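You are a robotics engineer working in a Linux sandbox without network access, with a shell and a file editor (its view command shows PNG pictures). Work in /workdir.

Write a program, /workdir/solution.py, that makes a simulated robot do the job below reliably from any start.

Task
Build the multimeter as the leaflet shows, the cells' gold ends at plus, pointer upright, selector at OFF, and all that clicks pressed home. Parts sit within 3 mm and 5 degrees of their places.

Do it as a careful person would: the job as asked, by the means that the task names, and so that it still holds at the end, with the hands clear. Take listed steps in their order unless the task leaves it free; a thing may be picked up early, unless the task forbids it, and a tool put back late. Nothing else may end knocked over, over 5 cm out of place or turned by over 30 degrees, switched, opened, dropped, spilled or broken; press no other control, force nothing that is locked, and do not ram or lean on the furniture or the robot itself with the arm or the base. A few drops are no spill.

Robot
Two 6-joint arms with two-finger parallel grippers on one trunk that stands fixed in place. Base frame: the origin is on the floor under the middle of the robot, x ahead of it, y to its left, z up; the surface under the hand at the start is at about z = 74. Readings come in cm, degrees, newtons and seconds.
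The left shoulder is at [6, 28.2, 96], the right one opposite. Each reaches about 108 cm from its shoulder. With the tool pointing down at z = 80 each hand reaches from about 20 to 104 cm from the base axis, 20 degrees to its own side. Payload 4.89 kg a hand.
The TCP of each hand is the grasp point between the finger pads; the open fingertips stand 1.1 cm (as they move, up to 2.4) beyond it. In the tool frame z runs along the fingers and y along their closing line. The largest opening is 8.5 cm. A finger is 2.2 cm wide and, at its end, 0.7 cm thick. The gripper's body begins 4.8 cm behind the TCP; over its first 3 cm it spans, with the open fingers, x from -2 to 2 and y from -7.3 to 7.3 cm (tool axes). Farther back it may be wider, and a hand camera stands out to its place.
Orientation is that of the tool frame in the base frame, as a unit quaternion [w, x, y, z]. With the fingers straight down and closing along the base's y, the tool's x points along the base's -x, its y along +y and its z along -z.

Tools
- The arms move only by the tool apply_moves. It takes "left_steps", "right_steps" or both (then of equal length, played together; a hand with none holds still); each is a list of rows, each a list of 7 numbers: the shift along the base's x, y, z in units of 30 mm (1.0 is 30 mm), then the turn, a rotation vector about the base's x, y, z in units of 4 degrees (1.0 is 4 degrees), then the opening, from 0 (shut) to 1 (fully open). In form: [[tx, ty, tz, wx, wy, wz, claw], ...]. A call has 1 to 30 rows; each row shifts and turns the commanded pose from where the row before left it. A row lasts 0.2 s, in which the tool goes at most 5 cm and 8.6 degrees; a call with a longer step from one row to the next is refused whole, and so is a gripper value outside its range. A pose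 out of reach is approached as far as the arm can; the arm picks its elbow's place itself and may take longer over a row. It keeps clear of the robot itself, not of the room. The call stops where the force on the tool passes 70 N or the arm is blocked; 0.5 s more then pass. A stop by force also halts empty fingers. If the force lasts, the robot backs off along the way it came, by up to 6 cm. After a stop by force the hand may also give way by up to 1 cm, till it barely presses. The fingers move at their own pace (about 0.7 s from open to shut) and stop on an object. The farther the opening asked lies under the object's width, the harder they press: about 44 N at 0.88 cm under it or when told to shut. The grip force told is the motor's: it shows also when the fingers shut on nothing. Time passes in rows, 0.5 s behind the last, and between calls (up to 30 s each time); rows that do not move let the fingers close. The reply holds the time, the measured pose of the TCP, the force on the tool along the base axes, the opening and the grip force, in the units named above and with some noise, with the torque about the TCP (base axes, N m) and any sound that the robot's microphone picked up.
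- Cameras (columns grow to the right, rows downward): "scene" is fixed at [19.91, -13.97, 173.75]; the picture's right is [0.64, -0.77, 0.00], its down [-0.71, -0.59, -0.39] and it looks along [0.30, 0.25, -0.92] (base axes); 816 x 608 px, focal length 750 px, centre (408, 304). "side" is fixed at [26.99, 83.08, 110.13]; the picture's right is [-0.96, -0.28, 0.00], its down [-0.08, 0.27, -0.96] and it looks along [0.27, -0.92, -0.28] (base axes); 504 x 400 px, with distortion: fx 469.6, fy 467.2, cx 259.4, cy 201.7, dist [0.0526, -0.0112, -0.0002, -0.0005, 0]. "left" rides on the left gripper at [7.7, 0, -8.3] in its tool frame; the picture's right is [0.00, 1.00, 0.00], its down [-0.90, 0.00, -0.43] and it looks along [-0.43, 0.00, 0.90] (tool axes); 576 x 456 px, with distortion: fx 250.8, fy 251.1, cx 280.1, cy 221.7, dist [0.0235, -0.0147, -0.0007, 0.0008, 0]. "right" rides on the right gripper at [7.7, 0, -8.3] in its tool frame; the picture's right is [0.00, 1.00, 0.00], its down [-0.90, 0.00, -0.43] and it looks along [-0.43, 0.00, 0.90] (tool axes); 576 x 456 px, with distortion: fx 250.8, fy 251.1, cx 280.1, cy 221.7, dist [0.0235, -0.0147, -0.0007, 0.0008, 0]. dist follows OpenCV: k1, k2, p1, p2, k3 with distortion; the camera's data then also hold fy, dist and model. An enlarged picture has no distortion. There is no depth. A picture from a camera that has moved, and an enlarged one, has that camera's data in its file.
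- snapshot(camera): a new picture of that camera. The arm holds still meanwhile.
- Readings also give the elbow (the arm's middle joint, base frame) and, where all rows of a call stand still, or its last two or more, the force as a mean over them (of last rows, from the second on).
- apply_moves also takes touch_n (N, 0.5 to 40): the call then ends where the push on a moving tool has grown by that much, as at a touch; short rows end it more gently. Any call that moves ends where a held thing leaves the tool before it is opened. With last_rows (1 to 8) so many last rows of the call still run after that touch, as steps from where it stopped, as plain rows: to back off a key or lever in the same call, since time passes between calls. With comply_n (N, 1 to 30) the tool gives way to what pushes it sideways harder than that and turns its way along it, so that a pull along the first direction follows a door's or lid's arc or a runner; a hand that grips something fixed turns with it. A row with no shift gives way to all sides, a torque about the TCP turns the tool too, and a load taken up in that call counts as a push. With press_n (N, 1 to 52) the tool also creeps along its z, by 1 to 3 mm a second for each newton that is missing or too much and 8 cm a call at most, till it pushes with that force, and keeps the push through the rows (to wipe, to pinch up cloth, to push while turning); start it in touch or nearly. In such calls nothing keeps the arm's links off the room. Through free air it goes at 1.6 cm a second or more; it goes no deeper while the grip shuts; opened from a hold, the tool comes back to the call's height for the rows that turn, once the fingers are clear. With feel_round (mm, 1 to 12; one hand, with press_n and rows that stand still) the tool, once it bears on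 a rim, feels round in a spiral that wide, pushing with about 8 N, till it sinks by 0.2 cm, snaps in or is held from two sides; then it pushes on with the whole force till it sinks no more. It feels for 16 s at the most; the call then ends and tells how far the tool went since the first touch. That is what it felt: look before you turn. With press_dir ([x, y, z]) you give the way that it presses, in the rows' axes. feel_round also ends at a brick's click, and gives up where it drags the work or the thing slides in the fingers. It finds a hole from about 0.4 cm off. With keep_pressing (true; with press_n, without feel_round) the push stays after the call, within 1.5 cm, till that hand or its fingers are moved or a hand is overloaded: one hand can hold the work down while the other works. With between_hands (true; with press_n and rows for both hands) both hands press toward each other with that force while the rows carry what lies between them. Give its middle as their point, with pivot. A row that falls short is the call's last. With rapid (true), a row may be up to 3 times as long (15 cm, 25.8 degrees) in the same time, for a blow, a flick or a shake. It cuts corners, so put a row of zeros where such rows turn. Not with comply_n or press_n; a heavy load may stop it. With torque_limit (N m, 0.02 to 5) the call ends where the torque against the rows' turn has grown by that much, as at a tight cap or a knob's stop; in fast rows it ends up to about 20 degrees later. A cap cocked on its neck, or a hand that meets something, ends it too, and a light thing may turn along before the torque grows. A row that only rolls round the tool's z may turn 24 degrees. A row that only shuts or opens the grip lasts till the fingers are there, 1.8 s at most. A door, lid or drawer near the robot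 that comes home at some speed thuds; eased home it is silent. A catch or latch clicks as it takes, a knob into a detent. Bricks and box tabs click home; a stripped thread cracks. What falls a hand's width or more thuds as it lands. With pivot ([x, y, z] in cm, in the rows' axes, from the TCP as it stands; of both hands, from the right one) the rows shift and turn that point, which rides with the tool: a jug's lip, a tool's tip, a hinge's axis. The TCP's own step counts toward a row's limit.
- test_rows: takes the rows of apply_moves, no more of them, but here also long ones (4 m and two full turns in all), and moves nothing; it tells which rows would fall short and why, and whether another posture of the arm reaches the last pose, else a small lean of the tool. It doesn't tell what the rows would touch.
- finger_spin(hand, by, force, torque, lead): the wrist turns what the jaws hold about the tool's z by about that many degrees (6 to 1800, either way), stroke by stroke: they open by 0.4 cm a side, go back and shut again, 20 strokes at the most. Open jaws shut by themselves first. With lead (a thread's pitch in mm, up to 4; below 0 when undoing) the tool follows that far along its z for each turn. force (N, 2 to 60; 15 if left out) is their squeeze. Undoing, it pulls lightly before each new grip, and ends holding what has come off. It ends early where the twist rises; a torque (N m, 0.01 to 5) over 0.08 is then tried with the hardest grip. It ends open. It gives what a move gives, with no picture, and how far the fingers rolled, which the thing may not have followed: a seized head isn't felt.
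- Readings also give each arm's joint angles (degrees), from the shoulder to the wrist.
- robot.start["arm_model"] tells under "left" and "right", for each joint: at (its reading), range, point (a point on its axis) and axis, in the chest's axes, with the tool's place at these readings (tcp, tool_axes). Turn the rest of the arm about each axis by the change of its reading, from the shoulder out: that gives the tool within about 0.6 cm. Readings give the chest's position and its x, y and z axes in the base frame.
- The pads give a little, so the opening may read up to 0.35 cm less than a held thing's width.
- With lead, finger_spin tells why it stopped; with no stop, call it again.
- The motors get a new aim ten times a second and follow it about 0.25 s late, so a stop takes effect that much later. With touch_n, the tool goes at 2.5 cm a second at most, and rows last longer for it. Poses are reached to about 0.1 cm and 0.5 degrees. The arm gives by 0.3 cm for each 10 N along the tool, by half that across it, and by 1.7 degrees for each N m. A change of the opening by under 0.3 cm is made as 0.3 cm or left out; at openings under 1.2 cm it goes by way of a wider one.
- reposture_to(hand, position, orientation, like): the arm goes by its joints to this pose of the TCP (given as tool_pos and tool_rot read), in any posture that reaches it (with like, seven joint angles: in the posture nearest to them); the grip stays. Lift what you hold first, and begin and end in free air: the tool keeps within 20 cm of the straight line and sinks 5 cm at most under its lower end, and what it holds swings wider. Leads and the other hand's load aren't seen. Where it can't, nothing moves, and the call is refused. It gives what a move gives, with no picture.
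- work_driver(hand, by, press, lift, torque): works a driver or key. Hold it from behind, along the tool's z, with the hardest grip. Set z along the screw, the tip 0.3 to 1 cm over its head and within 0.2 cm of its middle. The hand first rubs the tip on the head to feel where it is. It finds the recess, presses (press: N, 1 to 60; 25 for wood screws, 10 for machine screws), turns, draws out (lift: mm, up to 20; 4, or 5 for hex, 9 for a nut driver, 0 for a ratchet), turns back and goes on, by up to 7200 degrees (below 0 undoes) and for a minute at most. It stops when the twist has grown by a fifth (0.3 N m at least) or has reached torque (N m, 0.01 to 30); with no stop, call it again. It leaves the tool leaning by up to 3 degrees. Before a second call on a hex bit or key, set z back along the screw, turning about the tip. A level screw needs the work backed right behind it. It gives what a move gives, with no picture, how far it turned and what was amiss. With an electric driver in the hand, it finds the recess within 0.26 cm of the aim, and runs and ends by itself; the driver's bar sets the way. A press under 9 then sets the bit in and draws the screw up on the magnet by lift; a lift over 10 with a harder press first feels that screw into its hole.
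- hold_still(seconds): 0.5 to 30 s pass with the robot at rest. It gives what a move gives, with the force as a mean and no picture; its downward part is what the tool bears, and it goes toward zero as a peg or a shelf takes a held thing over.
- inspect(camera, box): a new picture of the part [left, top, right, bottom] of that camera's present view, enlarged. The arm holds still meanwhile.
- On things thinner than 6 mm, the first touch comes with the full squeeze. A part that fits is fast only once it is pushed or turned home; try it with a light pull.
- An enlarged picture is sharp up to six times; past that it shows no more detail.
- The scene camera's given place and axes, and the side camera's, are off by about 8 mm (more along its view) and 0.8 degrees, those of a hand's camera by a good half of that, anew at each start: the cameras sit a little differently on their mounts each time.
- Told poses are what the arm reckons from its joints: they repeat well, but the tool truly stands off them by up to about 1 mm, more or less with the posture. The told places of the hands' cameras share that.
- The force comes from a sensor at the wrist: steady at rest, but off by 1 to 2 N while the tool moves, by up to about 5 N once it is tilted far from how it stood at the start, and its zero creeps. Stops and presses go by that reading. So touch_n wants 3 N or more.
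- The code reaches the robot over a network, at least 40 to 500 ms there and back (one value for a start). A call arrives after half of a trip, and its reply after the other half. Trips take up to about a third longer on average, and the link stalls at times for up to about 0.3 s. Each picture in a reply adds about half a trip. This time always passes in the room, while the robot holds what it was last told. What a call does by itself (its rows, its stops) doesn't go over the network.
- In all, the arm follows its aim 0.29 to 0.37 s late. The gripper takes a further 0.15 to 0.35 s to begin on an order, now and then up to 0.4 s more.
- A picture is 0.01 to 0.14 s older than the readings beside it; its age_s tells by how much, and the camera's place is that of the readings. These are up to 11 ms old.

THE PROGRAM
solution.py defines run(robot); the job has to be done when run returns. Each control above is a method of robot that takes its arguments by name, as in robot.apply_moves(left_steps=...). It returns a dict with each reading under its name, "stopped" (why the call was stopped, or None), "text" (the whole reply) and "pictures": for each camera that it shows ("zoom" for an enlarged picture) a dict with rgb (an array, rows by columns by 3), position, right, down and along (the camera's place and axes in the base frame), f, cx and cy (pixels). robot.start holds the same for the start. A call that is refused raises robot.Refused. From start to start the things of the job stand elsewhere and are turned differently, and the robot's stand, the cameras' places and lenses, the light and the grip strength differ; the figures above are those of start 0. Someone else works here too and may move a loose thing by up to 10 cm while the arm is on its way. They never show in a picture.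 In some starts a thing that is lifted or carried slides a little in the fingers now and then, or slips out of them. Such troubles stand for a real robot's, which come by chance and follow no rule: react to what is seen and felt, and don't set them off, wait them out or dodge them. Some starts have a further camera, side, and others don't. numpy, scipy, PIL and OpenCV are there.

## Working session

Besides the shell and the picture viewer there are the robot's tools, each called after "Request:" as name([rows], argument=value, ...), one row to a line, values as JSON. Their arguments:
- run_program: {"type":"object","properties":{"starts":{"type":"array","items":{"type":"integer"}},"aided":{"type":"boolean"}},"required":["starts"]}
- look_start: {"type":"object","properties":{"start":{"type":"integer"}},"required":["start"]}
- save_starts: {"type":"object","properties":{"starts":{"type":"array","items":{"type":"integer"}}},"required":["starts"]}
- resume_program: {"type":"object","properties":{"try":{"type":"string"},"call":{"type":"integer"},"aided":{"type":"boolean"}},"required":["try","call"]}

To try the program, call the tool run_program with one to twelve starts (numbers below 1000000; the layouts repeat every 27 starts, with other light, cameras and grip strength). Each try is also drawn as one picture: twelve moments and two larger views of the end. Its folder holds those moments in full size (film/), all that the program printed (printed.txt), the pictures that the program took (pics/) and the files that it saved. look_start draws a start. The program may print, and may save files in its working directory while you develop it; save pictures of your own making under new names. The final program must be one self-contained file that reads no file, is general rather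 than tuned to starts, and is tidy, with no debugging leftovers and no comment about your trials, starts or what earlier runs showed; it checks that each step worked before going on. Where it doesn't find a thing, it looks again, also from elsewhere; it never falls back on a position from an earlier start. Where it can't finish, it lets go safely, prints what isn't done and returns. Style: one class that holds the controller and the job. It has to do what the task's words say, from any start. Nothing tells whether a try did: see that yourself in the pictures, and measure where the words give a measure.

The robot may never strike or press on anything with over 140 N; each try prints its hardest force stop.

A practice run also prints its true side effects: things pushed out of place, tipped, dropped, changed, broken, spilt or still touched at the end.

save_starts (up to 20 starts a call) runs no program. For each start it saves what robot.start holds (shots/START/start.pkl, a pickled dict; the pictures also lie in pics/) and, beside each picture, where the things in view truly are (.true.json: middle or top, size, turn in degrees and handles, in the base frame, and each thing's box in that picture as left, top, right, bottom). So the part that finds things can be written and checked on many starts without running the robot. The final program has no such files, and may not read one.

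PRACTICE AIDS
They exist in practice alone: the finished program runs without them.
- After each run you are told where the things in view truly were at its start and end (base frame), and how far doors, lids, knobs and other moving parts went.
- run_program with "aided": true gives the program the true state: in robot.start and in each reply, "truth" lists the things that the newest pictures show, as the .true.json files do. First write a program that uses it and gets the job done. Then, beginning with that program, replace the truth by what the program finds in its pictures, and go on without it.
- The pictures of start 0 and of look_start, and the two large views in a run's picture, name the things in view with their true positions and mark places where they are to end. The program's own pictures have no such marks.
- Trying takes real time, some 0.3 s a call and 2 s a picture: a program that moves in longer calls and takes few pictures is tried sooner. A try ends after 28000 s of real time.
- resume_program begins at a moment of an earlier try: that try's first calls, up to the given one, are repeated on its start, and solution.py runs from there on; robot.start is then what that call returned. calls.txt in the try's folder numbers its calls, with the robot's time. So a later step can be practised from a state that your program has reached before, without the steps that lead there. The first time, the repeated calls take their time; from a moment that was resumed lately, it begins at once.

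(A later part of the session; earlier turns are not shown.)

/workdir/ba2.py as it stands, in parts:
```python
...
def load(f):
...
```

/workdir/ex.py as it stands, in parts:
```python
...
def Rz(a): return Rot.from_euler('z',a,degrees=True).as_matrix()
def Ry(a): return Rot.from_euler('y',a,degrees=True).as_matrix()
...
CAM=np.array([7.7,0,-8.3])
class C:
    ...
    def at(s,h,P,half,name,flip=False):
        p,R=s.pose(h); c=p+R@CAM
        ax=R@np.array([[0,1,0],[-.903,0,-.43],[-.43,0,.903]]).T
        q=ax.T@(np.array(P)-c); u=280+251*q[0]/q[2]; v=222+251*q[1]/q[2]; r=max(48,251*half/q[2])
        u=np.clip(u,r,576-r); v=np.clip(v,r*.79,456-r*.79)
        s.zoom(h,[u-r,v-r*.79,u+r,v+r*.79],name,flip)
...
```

View /workdir/v/sm.png

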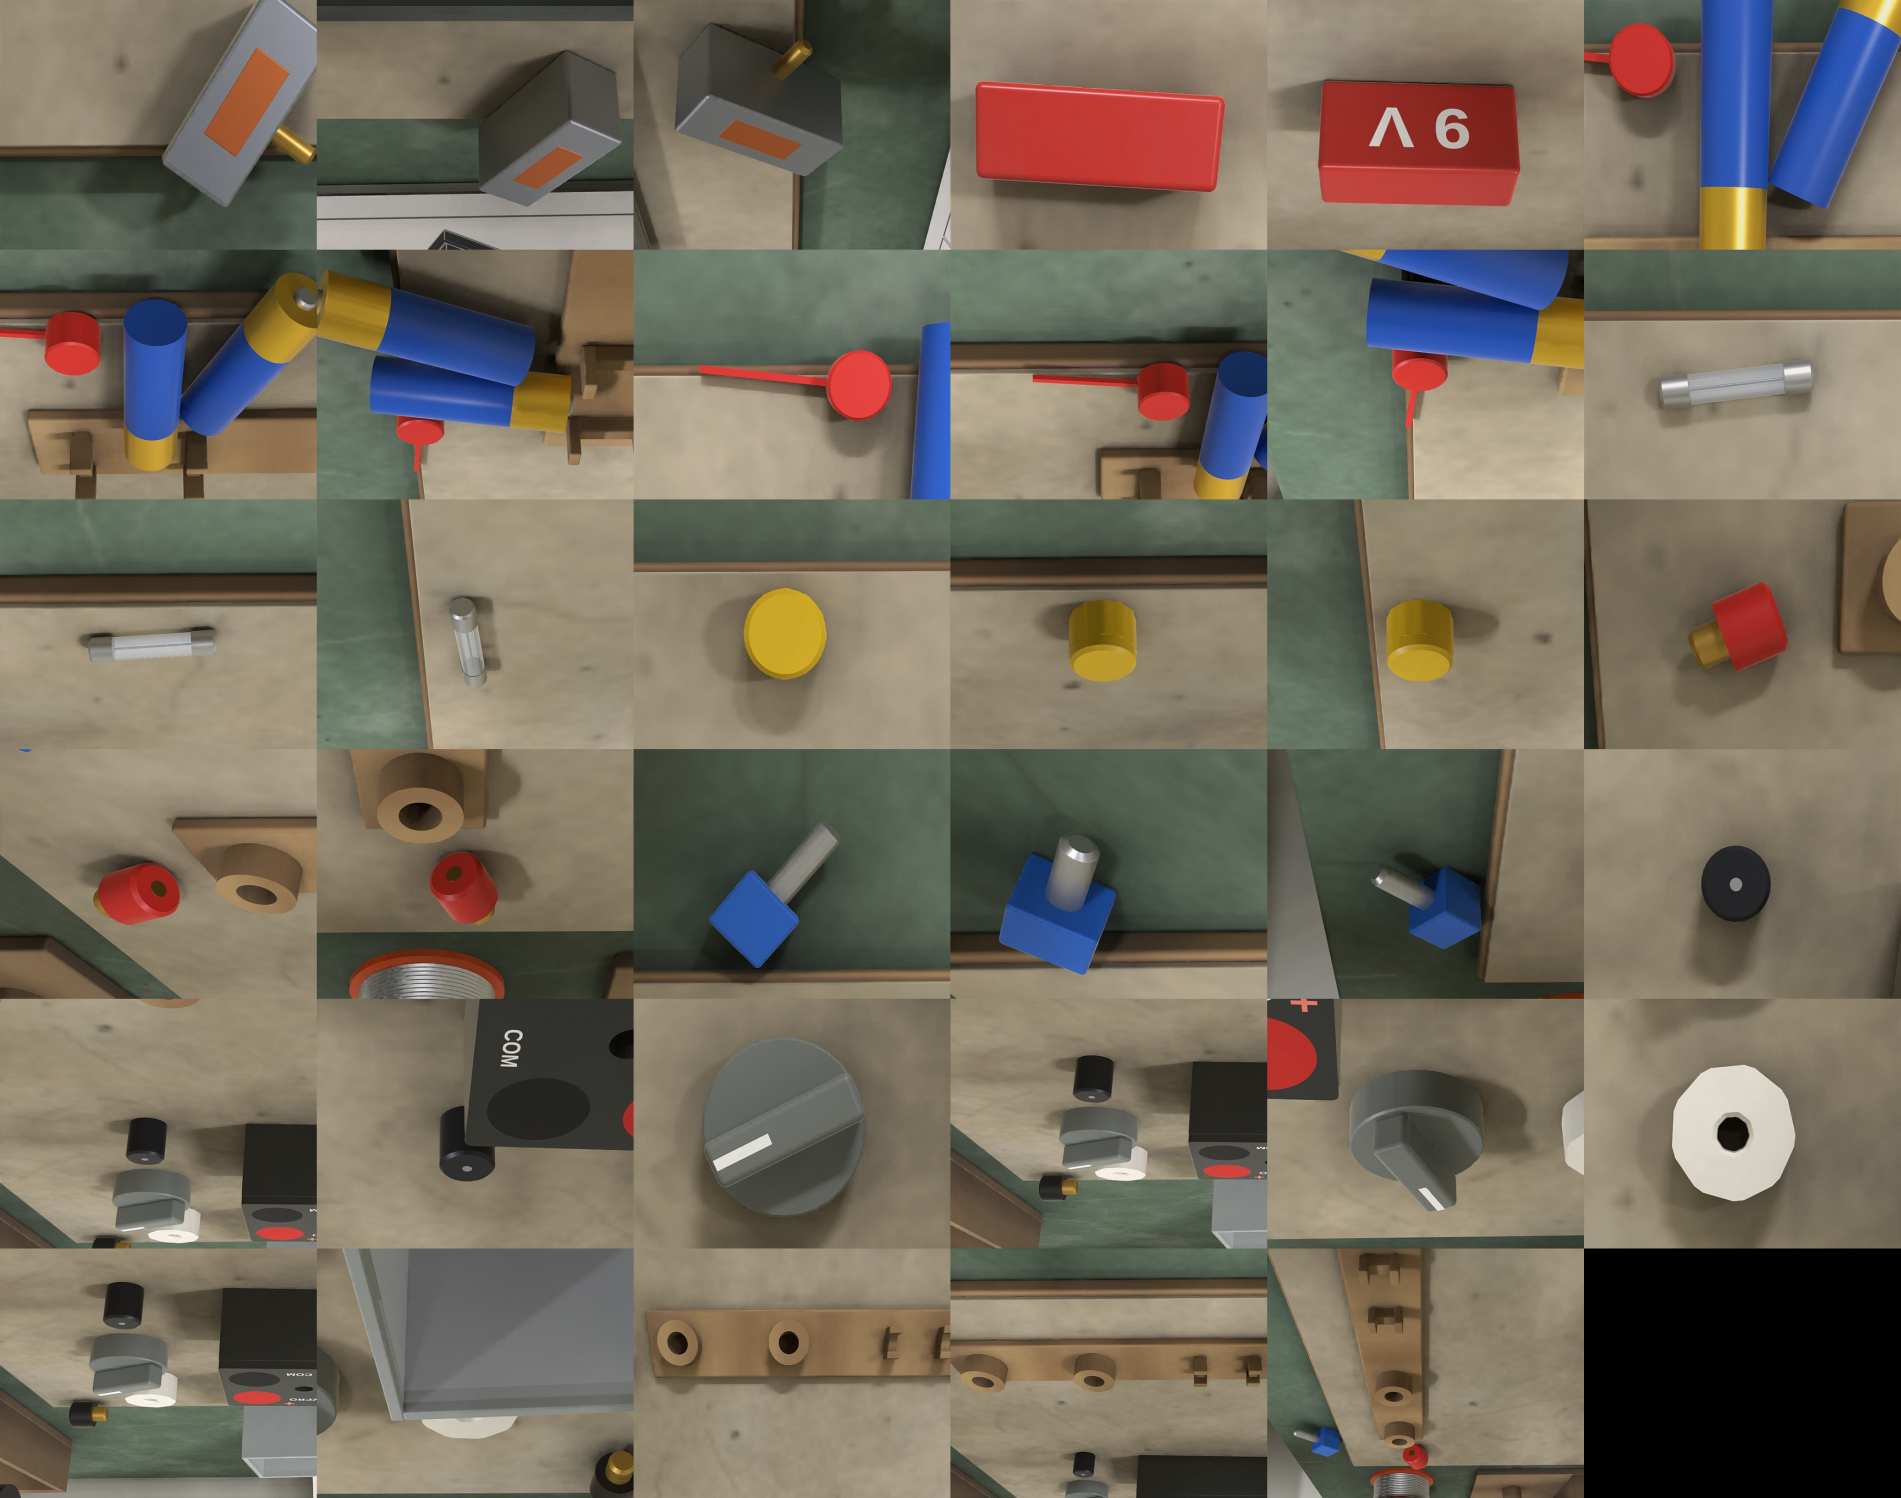

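View /workdir/v/big.png

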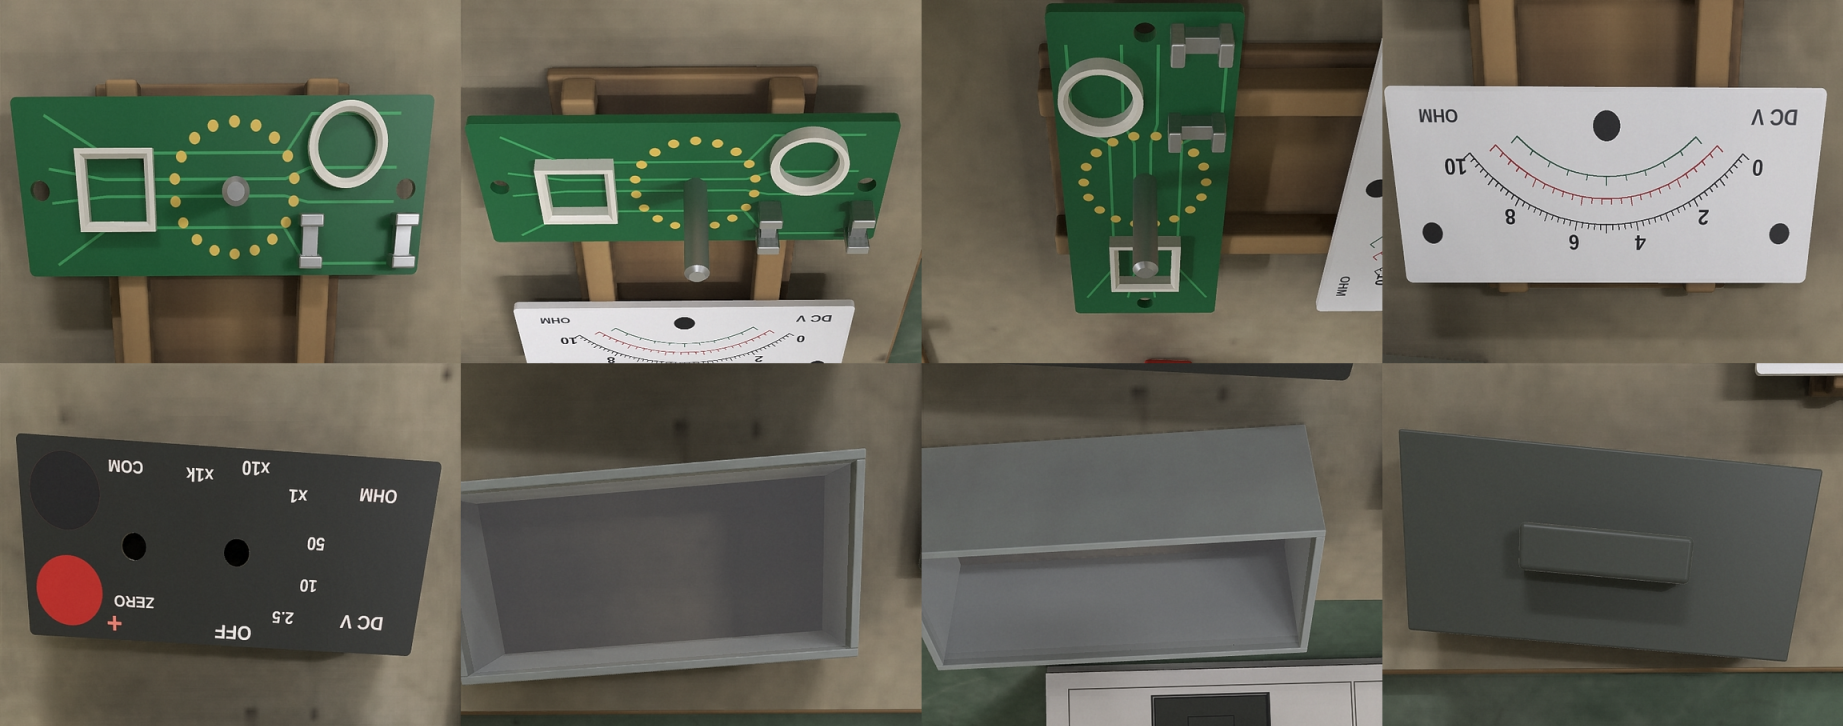

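```bash
cd /workdir && cat ba2.py; python3 ba2.py | tail -12; python3 -c "
import pickle
d=pickle.load(open('runs/005_start4/case0.pkl','rb'))
print({k:v for k,v in d.items() if k not in('rgb','truth')})
for t in d['truth']: print(t)
s=pickle.load(open('shots/4/start.pkl','rb'))
print(s.keys()); print(s['arm_model'])
"
```

```text
import pickle,glob,numpy as np,cv2
from scipy.optimize import least_squares
from scipy.spatial.transform import Rotation as Rot
np.set_printoptions(precision=3,suppress=True,linewidth=160)
def load(f):
    v=pickle.load(open(f,'rb')); v['R']=np.array([v['right'],v['down'],v['along']]).T
    g=v['rgb'].astype('f4').mean(2); th=(np.percentile(g,90)+np.percentile(g,1))/2
    n,l,st,ce=cv2.connectedComponentsWithStats((g<th).astype('u1')); pts=[]
    for i in range(1,n):
        if 150<st[i,4]<1800 and st[i,4]>0.68*st[i,2]*st[i,3]:
            r=v['R']@[(ce[i,0]-v['cx'])/v['f'],(ce[i,1]-v['cy'])/v['f'],1]; pts.append((v['position']+r*(76.4-v['position'][2])/r[2],ce[i]))
    v['uv']=[]
    for Q in ([50.4,24.5],[52.9,29],[52.9,20]):
        d=[np.linalg.norm(p[0][:2]-Q) for p in pts]
        v['uv'].append(pts[np.argmin(d)][1] if d and min(d)<1.4 else [np.nan]*2)
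    v['uv']=np.array(v['uv']); return v
def hit(v,p,R):
    r=np.c_[(v['uv']-[v['cx'],v['cy']])/v['f'],np.ones(3)]@R.T; return p+r*((76.4-p[2])/r[:,2])[:,None]
V=[load(f) for f in sorted(glob.glob('runs/012_start4/rep*.pkl'))]
p,R=V[1]['tool']; mt=R.T@(V[1]['position']-p); mR=R.T@V[1]['R']
for v in V:
    p,R=v['tool']; print(p,R.T@(v['position']-p),np.degrees(Rot.from_matrix(R.T@v['R']).as_rotvec()),hit(v,v['position'],v['R']).mean(0)[:2],hit(v,p+R@mt,R@mR).mean(0)[:2])
V=[load(f) for f in sorted(glob.glob('runs/012_start4/cal*.pkl'))]
for mode in (0,1):
  def res(x):
    o=[]
    for v in V:
        p,R=(v['position'],v['R']) if mode==0 else (v['tool'][0]+v['tool'][1]@mt,v['tool'][1]@mR)
        q=(x[6:].reshape(3,3)-p-R@x[:3])@(R@Rot.from_rotvec(np.radians(x[3:6])).as_matrix())
        o.append(np.nan_to_num((q[:,:2]/q[:,2:]-(v['uv']-[v['cx'],v['cy']])/v['f'])*q[:,2:]))
    return np.ravel(o)
  r=least_squares(res,np.r_[np.zeros(6),50.4,24.5,76.4,52.9,29,76.4,52.9,20,76.4],loss='soft_l1',f_scale=.03); print(r.x,res(r.x).std()); print(res(r.x).reshape(-1,3,2).mean(1).T)
print(np.array([np.r_[v['tool'][1].T@(v['position']-v['tool'][0]),np.degrees(Rot.from_matrix(v['tool'][1].T@v['R']).as_rotvec())] for v in V]))
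 [  7.699   0.049  -8.391 -19.996 -20.029  88.299]
 [  7.677   0.033  -8.42  -19.916 -19.922  88.266]
 [  7.66    0.051  -8.417 -20.046 -19.935  88.27 ]
 [  7.745   0.046  -8.361 -20.019 -20.054  88.26 ]
 [  7.671  -0.055  -8.369 -20.045 -20.067  88.169]
 [  7.686  -0.05   -8.417 -20.017 -19.902  88.32 ]
 [  7.616  -0.007  -8.37  -20.054 -19.964  88.303]
 [  7.695  -0.059  -8.398 -20.033 -20.049  88.284]
 [  7.63   -0.016  -8.424 -20.023 -19.919  88.281]
 [  7.641  -0.017  -8.401 -20.035 -20.024  88.332]
 [  7.568  -0.015  -8.379 -20.061 -19.886  88.329]
 [  7.67   -0.034  -8.444 -19.979 -20.004  88.259]]
{'position': array([ 49.04,  -0.94, 101.63]), 'right': array([-1.1e-03,  1.0e+00, -3.0e-04]), 'down': array([0.9018, 0.0012, 0.4321]), 'along': array([ 4.321e-01,  2.000e-04, -9.018e-01]), 'f': 647.8, 'cx': 291.0, 'cy': 532.9, 'age_s': 0.035, 'tool': (array([56.81, -0.97, 93.27]), array([[-9.999980e-01, -1.999996e-06,  1.999996e-03],
       [ 1.999996e-06,  9.999980e-01,  1.999996e-03],
       [-1.999996e-03,  1.999996e-03, -9.999960e-01]]))}
{'name': 'meter case', 'centre': [49.1, -1.0, 76.3], 'size': [12.4, 17.1, 2.9], 'yaw': -90.0, 'tilt': 0, 'foot_top_z': [74.9, 77.8]}
{'name': 'block battery', 'centre': [45.1, 12.1, 76.2], 'size': [4.8, 1.7, 2.6], 'yaw': 87.0, 'tilt': 0, 'foot_top_z': [74.9, 77.5]}
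{'name': 'switch rotor', 'centre': [56.8, -26.9, 75.5], 'size': [2.5, 2.5, 1.2], 'yaw': -10.0, 'tilt': 0, 'foot_top_z': [74.9, 76.1]}
{'name': 'scale plate', 'centre': [51.8, 24.5, 76.3], 'size': [10.4, 4.4, 0.2], 'yaw': -90.0, 'tilt': 0, 'foot_top_z': [76.2, 76.4]}
{'name': 'round cell', 'centre': [30.3, 17.7, 75.6], 'size': [5.0, 1.4, 1.4], 'yaw': 157.0, 'tilt': 23, 'foot_top_z': [74.7, 76.5]}
{'name': 'round cell', 'centre': [31.4, 15.4, 75.8], 'size': [5.0, 1.4, 1.4], 'yaw': -2.0, 'tilt': 6, 'foot_top_z': [74.8, 76.8]}
{'name': 'battery cover', 'centre': [58.6, 15.0, 77.0], 'size': [11.7, 5.2, 4.3], 'yaw': -95.0, 'tilt': 0, 'foot_top_z': [74.9, 79.2]}
{'name': 'range board', 'centre': [44.4, 24.5, 77.8], 'size': [10.4, 4.2, 3.3], 'yaw': -90.0, 'tilt': 0, 'foot_top_z': [76.2, 79.5]}
{'name': 'meter fuse', 'centre': [31.0, 2.6, 75.2], 'size': [3.2, 0.6, 0.6], 'yaw': 96.0, 'tilt': 0, 'foot_top_z': [74.9, 75.5]}
{'name': 'buzzer', 'centre': [45.2, -25.4, 75.6], 'size': [1.4, 1.4, 1.4], 'yaw': 69.0, 'tilt': 0, 'foot_top_z': [74.9, 76.3]}
{'name': 'zero trimmer', 'centre': [27.9, -29.4, 74.7], 'size': [1.4, 1.4, 3.0], 'yaw': 136.0, 'tilt': 90, 'foot_top_z': [74.0, 75.4]}
{'name': 'range panel', 'centre': [48.1, -16.0, 76.5], 'size': [11.7, 5.2, 3.2], 'yaw': -93.0, 'tilt': 0, 'foot_top_z': [74.9, 78.1]}
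{'name': 'range selector', 'centre': [51.8, -26.8, 75.9], 'size': [3.4, 3.4, 2.1], 'yaw': -156.0, 'tilt': 0, 'foot_top_z': [74.9, 77.0]}
{'name': 'zero wheel', 'centre': [31.0, -5.3, 75.6], 'size': [1.7, 1.7, 1.4], 'yaw': 129.0, 'tilt': 0, 'foot_top_z': [74.9, 76.3]}
{'name': 'red jack', 'centre': [34.6, -30.8, 75.6], 'size': [1.4, 1.4, 1.9], 'yaw': -159.0, 'tilt': 90, 'foot_top_z': [74.8, 76.4]}
{'name': 'black jack', 'centre': [61.3, -31.3, 75.6], 'size': [1.4, 1.4, 1.9], 'yaw': 179.0, 'tilt': 90, 'foot_top_z': [74.8, 76.4]}
dict_keys(['stopped', 'text', 't', 'left_tool_pos', 'left_tool_rot', 'left_contact_force', 'left_wrist_torque', 'left_width', 'left_finger_force', 'left_joint angles', 'left_elbow', 'right_tool_pos', 'right_tool_rot', 'right_contact_force', 'right_wrist_torque', 'right_width', 'right_finger_force', 'right_joint angles', 'right_elbow', 'chest position', 'chest axes', 'pictures', 'arm_model'])
{'left': {'at': [-2.03, 15.37, 0.0, 88.0, 103.38, 89.97, -2.05], 'range': [[-170.0, 170.0], [-95.0, 112.0], [0.0, 0.0], [2.0, 164.0], [-66.0, 273.0], [-170.0, 170.0], [-175.0, 175.0]], 'point': [[6.0, 42.0, 0.0], [6.49, 28.21, 0.0], [6.49, 28.21, 0.0], [17.28, 41.7, 40.98], [55.39, 43.05, 31.92], [55.84, 30.36, 31.92], [65.84, 30.71, 21.92]], 'axis': [[0.0, 0.0, -1.0], [-0.0354, 0.9994, 0.0], [0.0, 0.0, 0.0], [-0.0354, 0.9994, 0.0], [0.0354, -0.9994, 0.0], [0.9994, 0.0354, 0.0002], [-0.0003, 0.0005, 1.0]], 'slides': [False, False, False, False, False, False, False], 'tcp': [65.84, 30.7, 7.72], 'tool_axes': [[-1.0, 0.0004, -0.0003], [0.0004, 1.0, -0.0005], [0.0003, -0.0005, -1.0]]}, 'right': {'at': [1.6, 15.66, 0.0, 90.69, 106.29, 90.06, 1.62], 'range': [[-170.0, 170.0], [-95.0, 112.0], [0.0, 0.0], [2.0, 164.0], [-66.0, 273.0], [-170.0, 170.0], [-175.0, 175.0]],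 'point': [[6.0, -42.0, 0.0], [5.61, -28.21, 0.0], [5.61, -28.21, 0.0], [17.45, -40.98, 40.92], [55.05, -39.93, 29.89], [54.69, -27.23, 29.89], [64.68, -26.96, 19.88]], 'axis': [[0.0, 0.0, 1.0], [-0.028, 0.9996, 0.0], [0.0, 0.0, 0.0], [-0.028, 0.9996, 0.0], [0.028, -0.9996, 0.0], [-0.9996, -0.028, 0.0011], [-0.001, -0.001, -1.0]], 'slides': [False, False, False, False, False, False, False], 'tcp': [64.66, -26.98, 5.67], 'tool_axes': [[-1.0, 0.0002, 0.001], [0.0002, 1.0, -0.001], [-0.001, -0.001, -1.0]]}}
```

```bash
cd /workdir && python3 ba2.py | grep -A3 '^\[ *-\?0.0' | head -0; python3 ba2.py | sed -n 7,22p | cut -c1-170
cat > m1.py <<'E'
def run(robot):
    c=C(robot)
    c.go('right',[55,-45,108],D)
    c.go('left',[50,10,103],D)
    def tiles(name,P,nx,ny,dx,dy,half):
        for i in range(nx):
            for j in range(ny):
                c.at('left',[P[0]+(i-(nx-1)/2)*dx,P[1]+(j-(ny-1)/2)*dy,P[2]],half,'%s_%d%d'%(name,i,j))
    def go(P,R,dist,off):
        d=R@np.array([-np.sin(np.radians(off)),0,np.cos(np.radians(off))])
        c.go('left',np.array(P)-d*dist-R@CAM,R); c.last=robot.hold_still(seconds=.5)
    for k,(yaw,tilt) in enumerate(((0,0),(0,-35),(-90,-35),(90,-30),(170,-25))):
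        R=Rz(yaw)@Ry(tilt)@D
        c.go('left',[50,10,103],R)
        for n,P,g in (('case',[49.1,-1,75.5],(3,2,6,6,4.2)),('board',[44.4,24.5,77],(1,2,0,5,3.6)),('scale',[51.8,24.5,76.3],(1,1,0,0,6.5)),('cover',[58.6,15,77],(1,1,0,0,8)),('panel',[48.1,-16,77],(1,1,0,0,8)),('win',[57,-16,77],(1,1,0,0,8))):
            go(P,R,24,14); tiles('%s%d'%(n,k),P,*g)
E
cat ex.py m1.py > solution.py
```

```text
[56.78 24.48 89.41] [ 7.693 -0.054 -8.425] [-20.03  -19.801  88.347] [52.449 24.25 ] [52.467 24.218]
[56.78 24.46 89.39] [ 7.71 -0.01 -8.42] [-19.956 -20.029  88.286] [52.449 24.254] [52.446 24.255]
[56.82 24.46 89.42] [ 7.73 -0.01 -8.41] [-19.956 -20.029  88.286] [52.45  24.255] [52.469 24.256]
[56.82 24.47 89.43] [ 7.73 -0.02 -8.4 ] [-19.955 -20.03   88.284] [52.449 24.252] [52.469 24.264]
[56.83 24.5  89.4 ] [ 7.72 -0.02 -8.41] [-19.961 -20.045  88.288] [52.451 24.258] [52.454 24.271]
[56.82 24.5  89.4 ] [ 7.72 -0.02 -8.41] [-19.954 -20.032  88.293] [52.447 24.259] [52.456 24.271]
[56.81 24.5  89.41] [ 7.71 -0.03 -8.4 ] [-19.96  -20.033  88.286] [52.443 24.251] [52.441 24.272]
[56.81 24.5  89.41] [ 7.71 -0.03 -8.4 ] [-19.955 -20.03   88.289] [52.441 24.252] [52.441 24.273]
[56.81 24.5  89.41] [ 7.71 -0.03 -8.4 ] [-19.956 -20.029  88.286] [52.442 24.252] [52.442 24.273]
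[56.81 24.5  89.41] [ 7.71 -0.03 -8.4 ] [-19.955 -20.03   88.289] [52.442 24.252] [52.442 24.273]
[ 0.05  -0.545  0.725  0.378  0.17   0.423 50.36  24.422 76.568 52.755 28.806 76.56  52.757 20.03  76.573] 0.02046219227254453
[[ 0.015 -0.037 -0.018  0.019  0.02  -0.014 -0.004  0.013  0.018  0.    -0.024  0.009 -0.008 -0.016 -0.041  0.016  0.01   0.    -0.002  0.026]
 [-0.001  0.004  0.013 -0.016  0.027  0.015  0.005 -0.007 -0.004  0.005  0.002  0.007  0.031  0.014 -0.025  0.003  0.002 -0.009 -0.018 -0.011]]
[-0.006 -0.578  0.802  0.306  0.399  0.521 50.392 24.468 76.497 52.79  28.85  76.493 52.787 20.074 76.5  ] 0.018922300850616504
[[-0.009 -0.    -0.009  0.01   0.008  0.011  0.005 -0.021  0.004 -0.01  -0.01  -0.002 -0.037  0.012  0.009  0.005  0.012 -0.009  0.019 -0.007]
 [-0.008  0.014  0.008 -0.024  0.01   0.008 -0.022 -0.013  0.003  0.011  0.007  0.008  0.053 -0.014 -0.011  0.016 -0.007 -0.003  0.002 -0.003]]
```

Request:
run_program(starts=[4], aided=true)

```text
start 4: the program ran to its end; ended at 133 s after 127 calls; force stops 0; side effects: none; picture: runs/013_start4/film.png
truly, at the start (base frame, cm): meter case middle [49.1, -1.0, 76.3], turned -90.0 degrees; block battery middle [45.1, 12.1, 76.2], turned 87.0 degrees; switch rotor middle [56.8, -26.9, 75.5], turned -10.0 degrees; scale plate middle [51.8, 24.5, 76.3], turned -90.0 degrees; round cell middle [30.3, 17.7, 75.6], turned 157.0 degrees; round cell middle [31.4, 15.4, 75.8], turned -2.0 degrees; battery cover middle [58.6, 15.0, 77.0], turned -95.0 degrees; range board middle [44.4, 24.5, 77.8], turned -90.0 degrees; meter fuse middle [31.0, 2.6, 75.2], turned 96.0 degrees; buzzer middle [45.2, -25.4, 75.6], turned 69.0 degrees; zero trimmer middle [27.9, -29.4, 74.7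], turned 136.0 degrees; range panel middle [48.1, -16.0, 76.5], turned -93.0 degrees; range selector middle [51.8, -26.8, 75.9], turned -156.0 degrees; zero wheel middle [31.0, -5.3, 75.6], turned 129.0 degrees; red jack middle [34.6, -30.8, 75.6], turned -159.0 degrees; black jack middle [61.3, -31.3, 75.6], turned 179.0 degrees
truly, at the end (base frame, cm): meter case middle [49.1, -1.0, 76.3], turned -90.0 degrees; block battery middle [45.1, 12.1, 76.2], turned 87.0 degrees; switch rotor middle [56.8, -26.9, 75.5], turned -10.0 degrees; scale plate middle [51.8, 24.5, 76.3], turned -90.0 degrees; round cell middle [30.3, 17.7, 75.6], turned 157.0 degrees; round cell middle [31.4, 15.4, 75.8], turned -2.0 degrees; battery cover middle [58.6, 15.0, 77.0], turned -95.0 degrees; range board middle [44.4, 24.5, 77.8], turned -90.0 degrees; meter fuse middle [31.0, 2.6, 75.2], turned 96.0 degrees; buzzer middle [45.2, -25.4, 75.6], turned 69.0 degrees; zero trimmer middle [27.9, -29.4, 74.7], turned 136.0 degrees; range panel middle [48.1, -16.0, 76.5], turned -93.0 degrees; range selector middle [51.8, -26.8, 75.9], turned -156.0 degrees; zero wheel middle [31.0, -5.3, 75.6], turned 129.0 degrees; red jack middle [34.6, -30.8, 75.6], turned -159.0 degrees; black jack middle [61.3, -31.3, 75.6], turned 179.0 degrees
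```

```bash
cd /workdir && cat > meas.py <<'E'
import pickle,glob,numpy as np,cv2
from scipy.spatial.transform import Rotation as Rot
np.set_printoptions(precision=3,suppress=True,linewidth=170)
M=np.eye(4); M[:3,3]=[0.02,-0.56,0.78]; M[:3,:3]=Rot.from_rotvec(np.radians([.34,.28,.47])).as_matrix()
def load(f,M=M):
    v=pickle.load(open(f,'rb')); T=np.eye(4); T[:3,:3]=Rot.from_matrix(np.array([v['right'],v['down'],v['along']]).T).as_matrix(); T[:3,3]=v['position']
    v['told']=T; v['T']=T@M; v['name']=f; return v
def frame(x,y,z,yaw):
    T=np.eye(4); T[:3,:3]=Rot.from_euler('z',yaw,degrees=True).as_matrix(); T[:3,3]=x,y,z; return T
def plane(V,F,ax,val,ur,vr,s=80,gain=1,mode='mean'):
    u=np.arange(ur[0]*s,ur[1]*s)/s; w=-np.arange(-vr[1]*s,-vr[0]*s)/s
    U,W=np.meshgrid(u,w); P=np.zeros(U.shape+(3,)); o=[i for i in range(3) if i!=ax]; P[...,ax]=val; P[...,o[0]]=U; P[...,o[1]]=W
    acc=0;n=0
    for v in V:
        A=np.linalg.inv(v['T'])@F; q=P@A[:3,:3].T+A[:3,3]
        x=(q[...,0]/q[...,2]*v['f']+v['cx']).astype('f4'); y=(q[...,1]/q[...,2]*v['f']+v['cy']).astype('f4')
        ok=(x>0)&(y>0)&(x<575)&(y<452); acc=acc+cv2.remap(v['rgb'],x,y,cv2.INTER_LINEAR)*ok[...,None].astype('f4'); n=n+ok
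    im=np.clip(acc/np.maximum(n,1)[...,None]*gain,0,255).astype('u1')[...,::-1].copy()
    for a in range(int(np.ceil(ur[0])),int(ur[1])+1):
        for b in range(int(np.ceil(vr[0])),int(vr[1])+1):
            p=(int((a-ur[0])*s),int((vr[1]-b)*s)); cv2.drawMarker(im,p,(0,255,255),cv2.MARKER_CROSS,7)
            if a==int(np.ceil(ur[0])): cv2.putText(im,str(b),(p[0]+3,p[1]-3),0,.45,(0,255,255))
            if b==int(np.ceil(vr[0])): cv2.putText(im,str(a),(p[0]+3,p[1]+12),0,.45,(0,255,255))
    return im
def L(pat): return [load(f) for f in sorted(glob.glob('runs/'+pat+'.pkl'))]
E
python3 -c "
from meas import *
F=frame(49.1,-1.0,74.95,-90)
a=plane(L('013_start4/case0_*'),F,2,0.8,(-6.5,6.5),(-9,9),60,1.8)
b=plane(L('013_start4/case2_*'),F,0,4.9,(-9,9),(-.5,3.5),60,1.8)
b2=plane(L('013_start4/case3_*'),F,0,-4.9,(-9,9),(-.5,3.5),60,1.8)
c=plane(L('013_start4/case1_*'),F,1,-6.8,(-9,9),(-.5,4),60,1.8)
d=plane(L('013_start4/case1_*'),F,1,6.8,(-9,9),(-1,4.5),60,1.8)
cv2.imwrite('v/a.png',np.hstack([a,np.vstack([b,b2,c,d])]))
"
```

```text
(no output)
```

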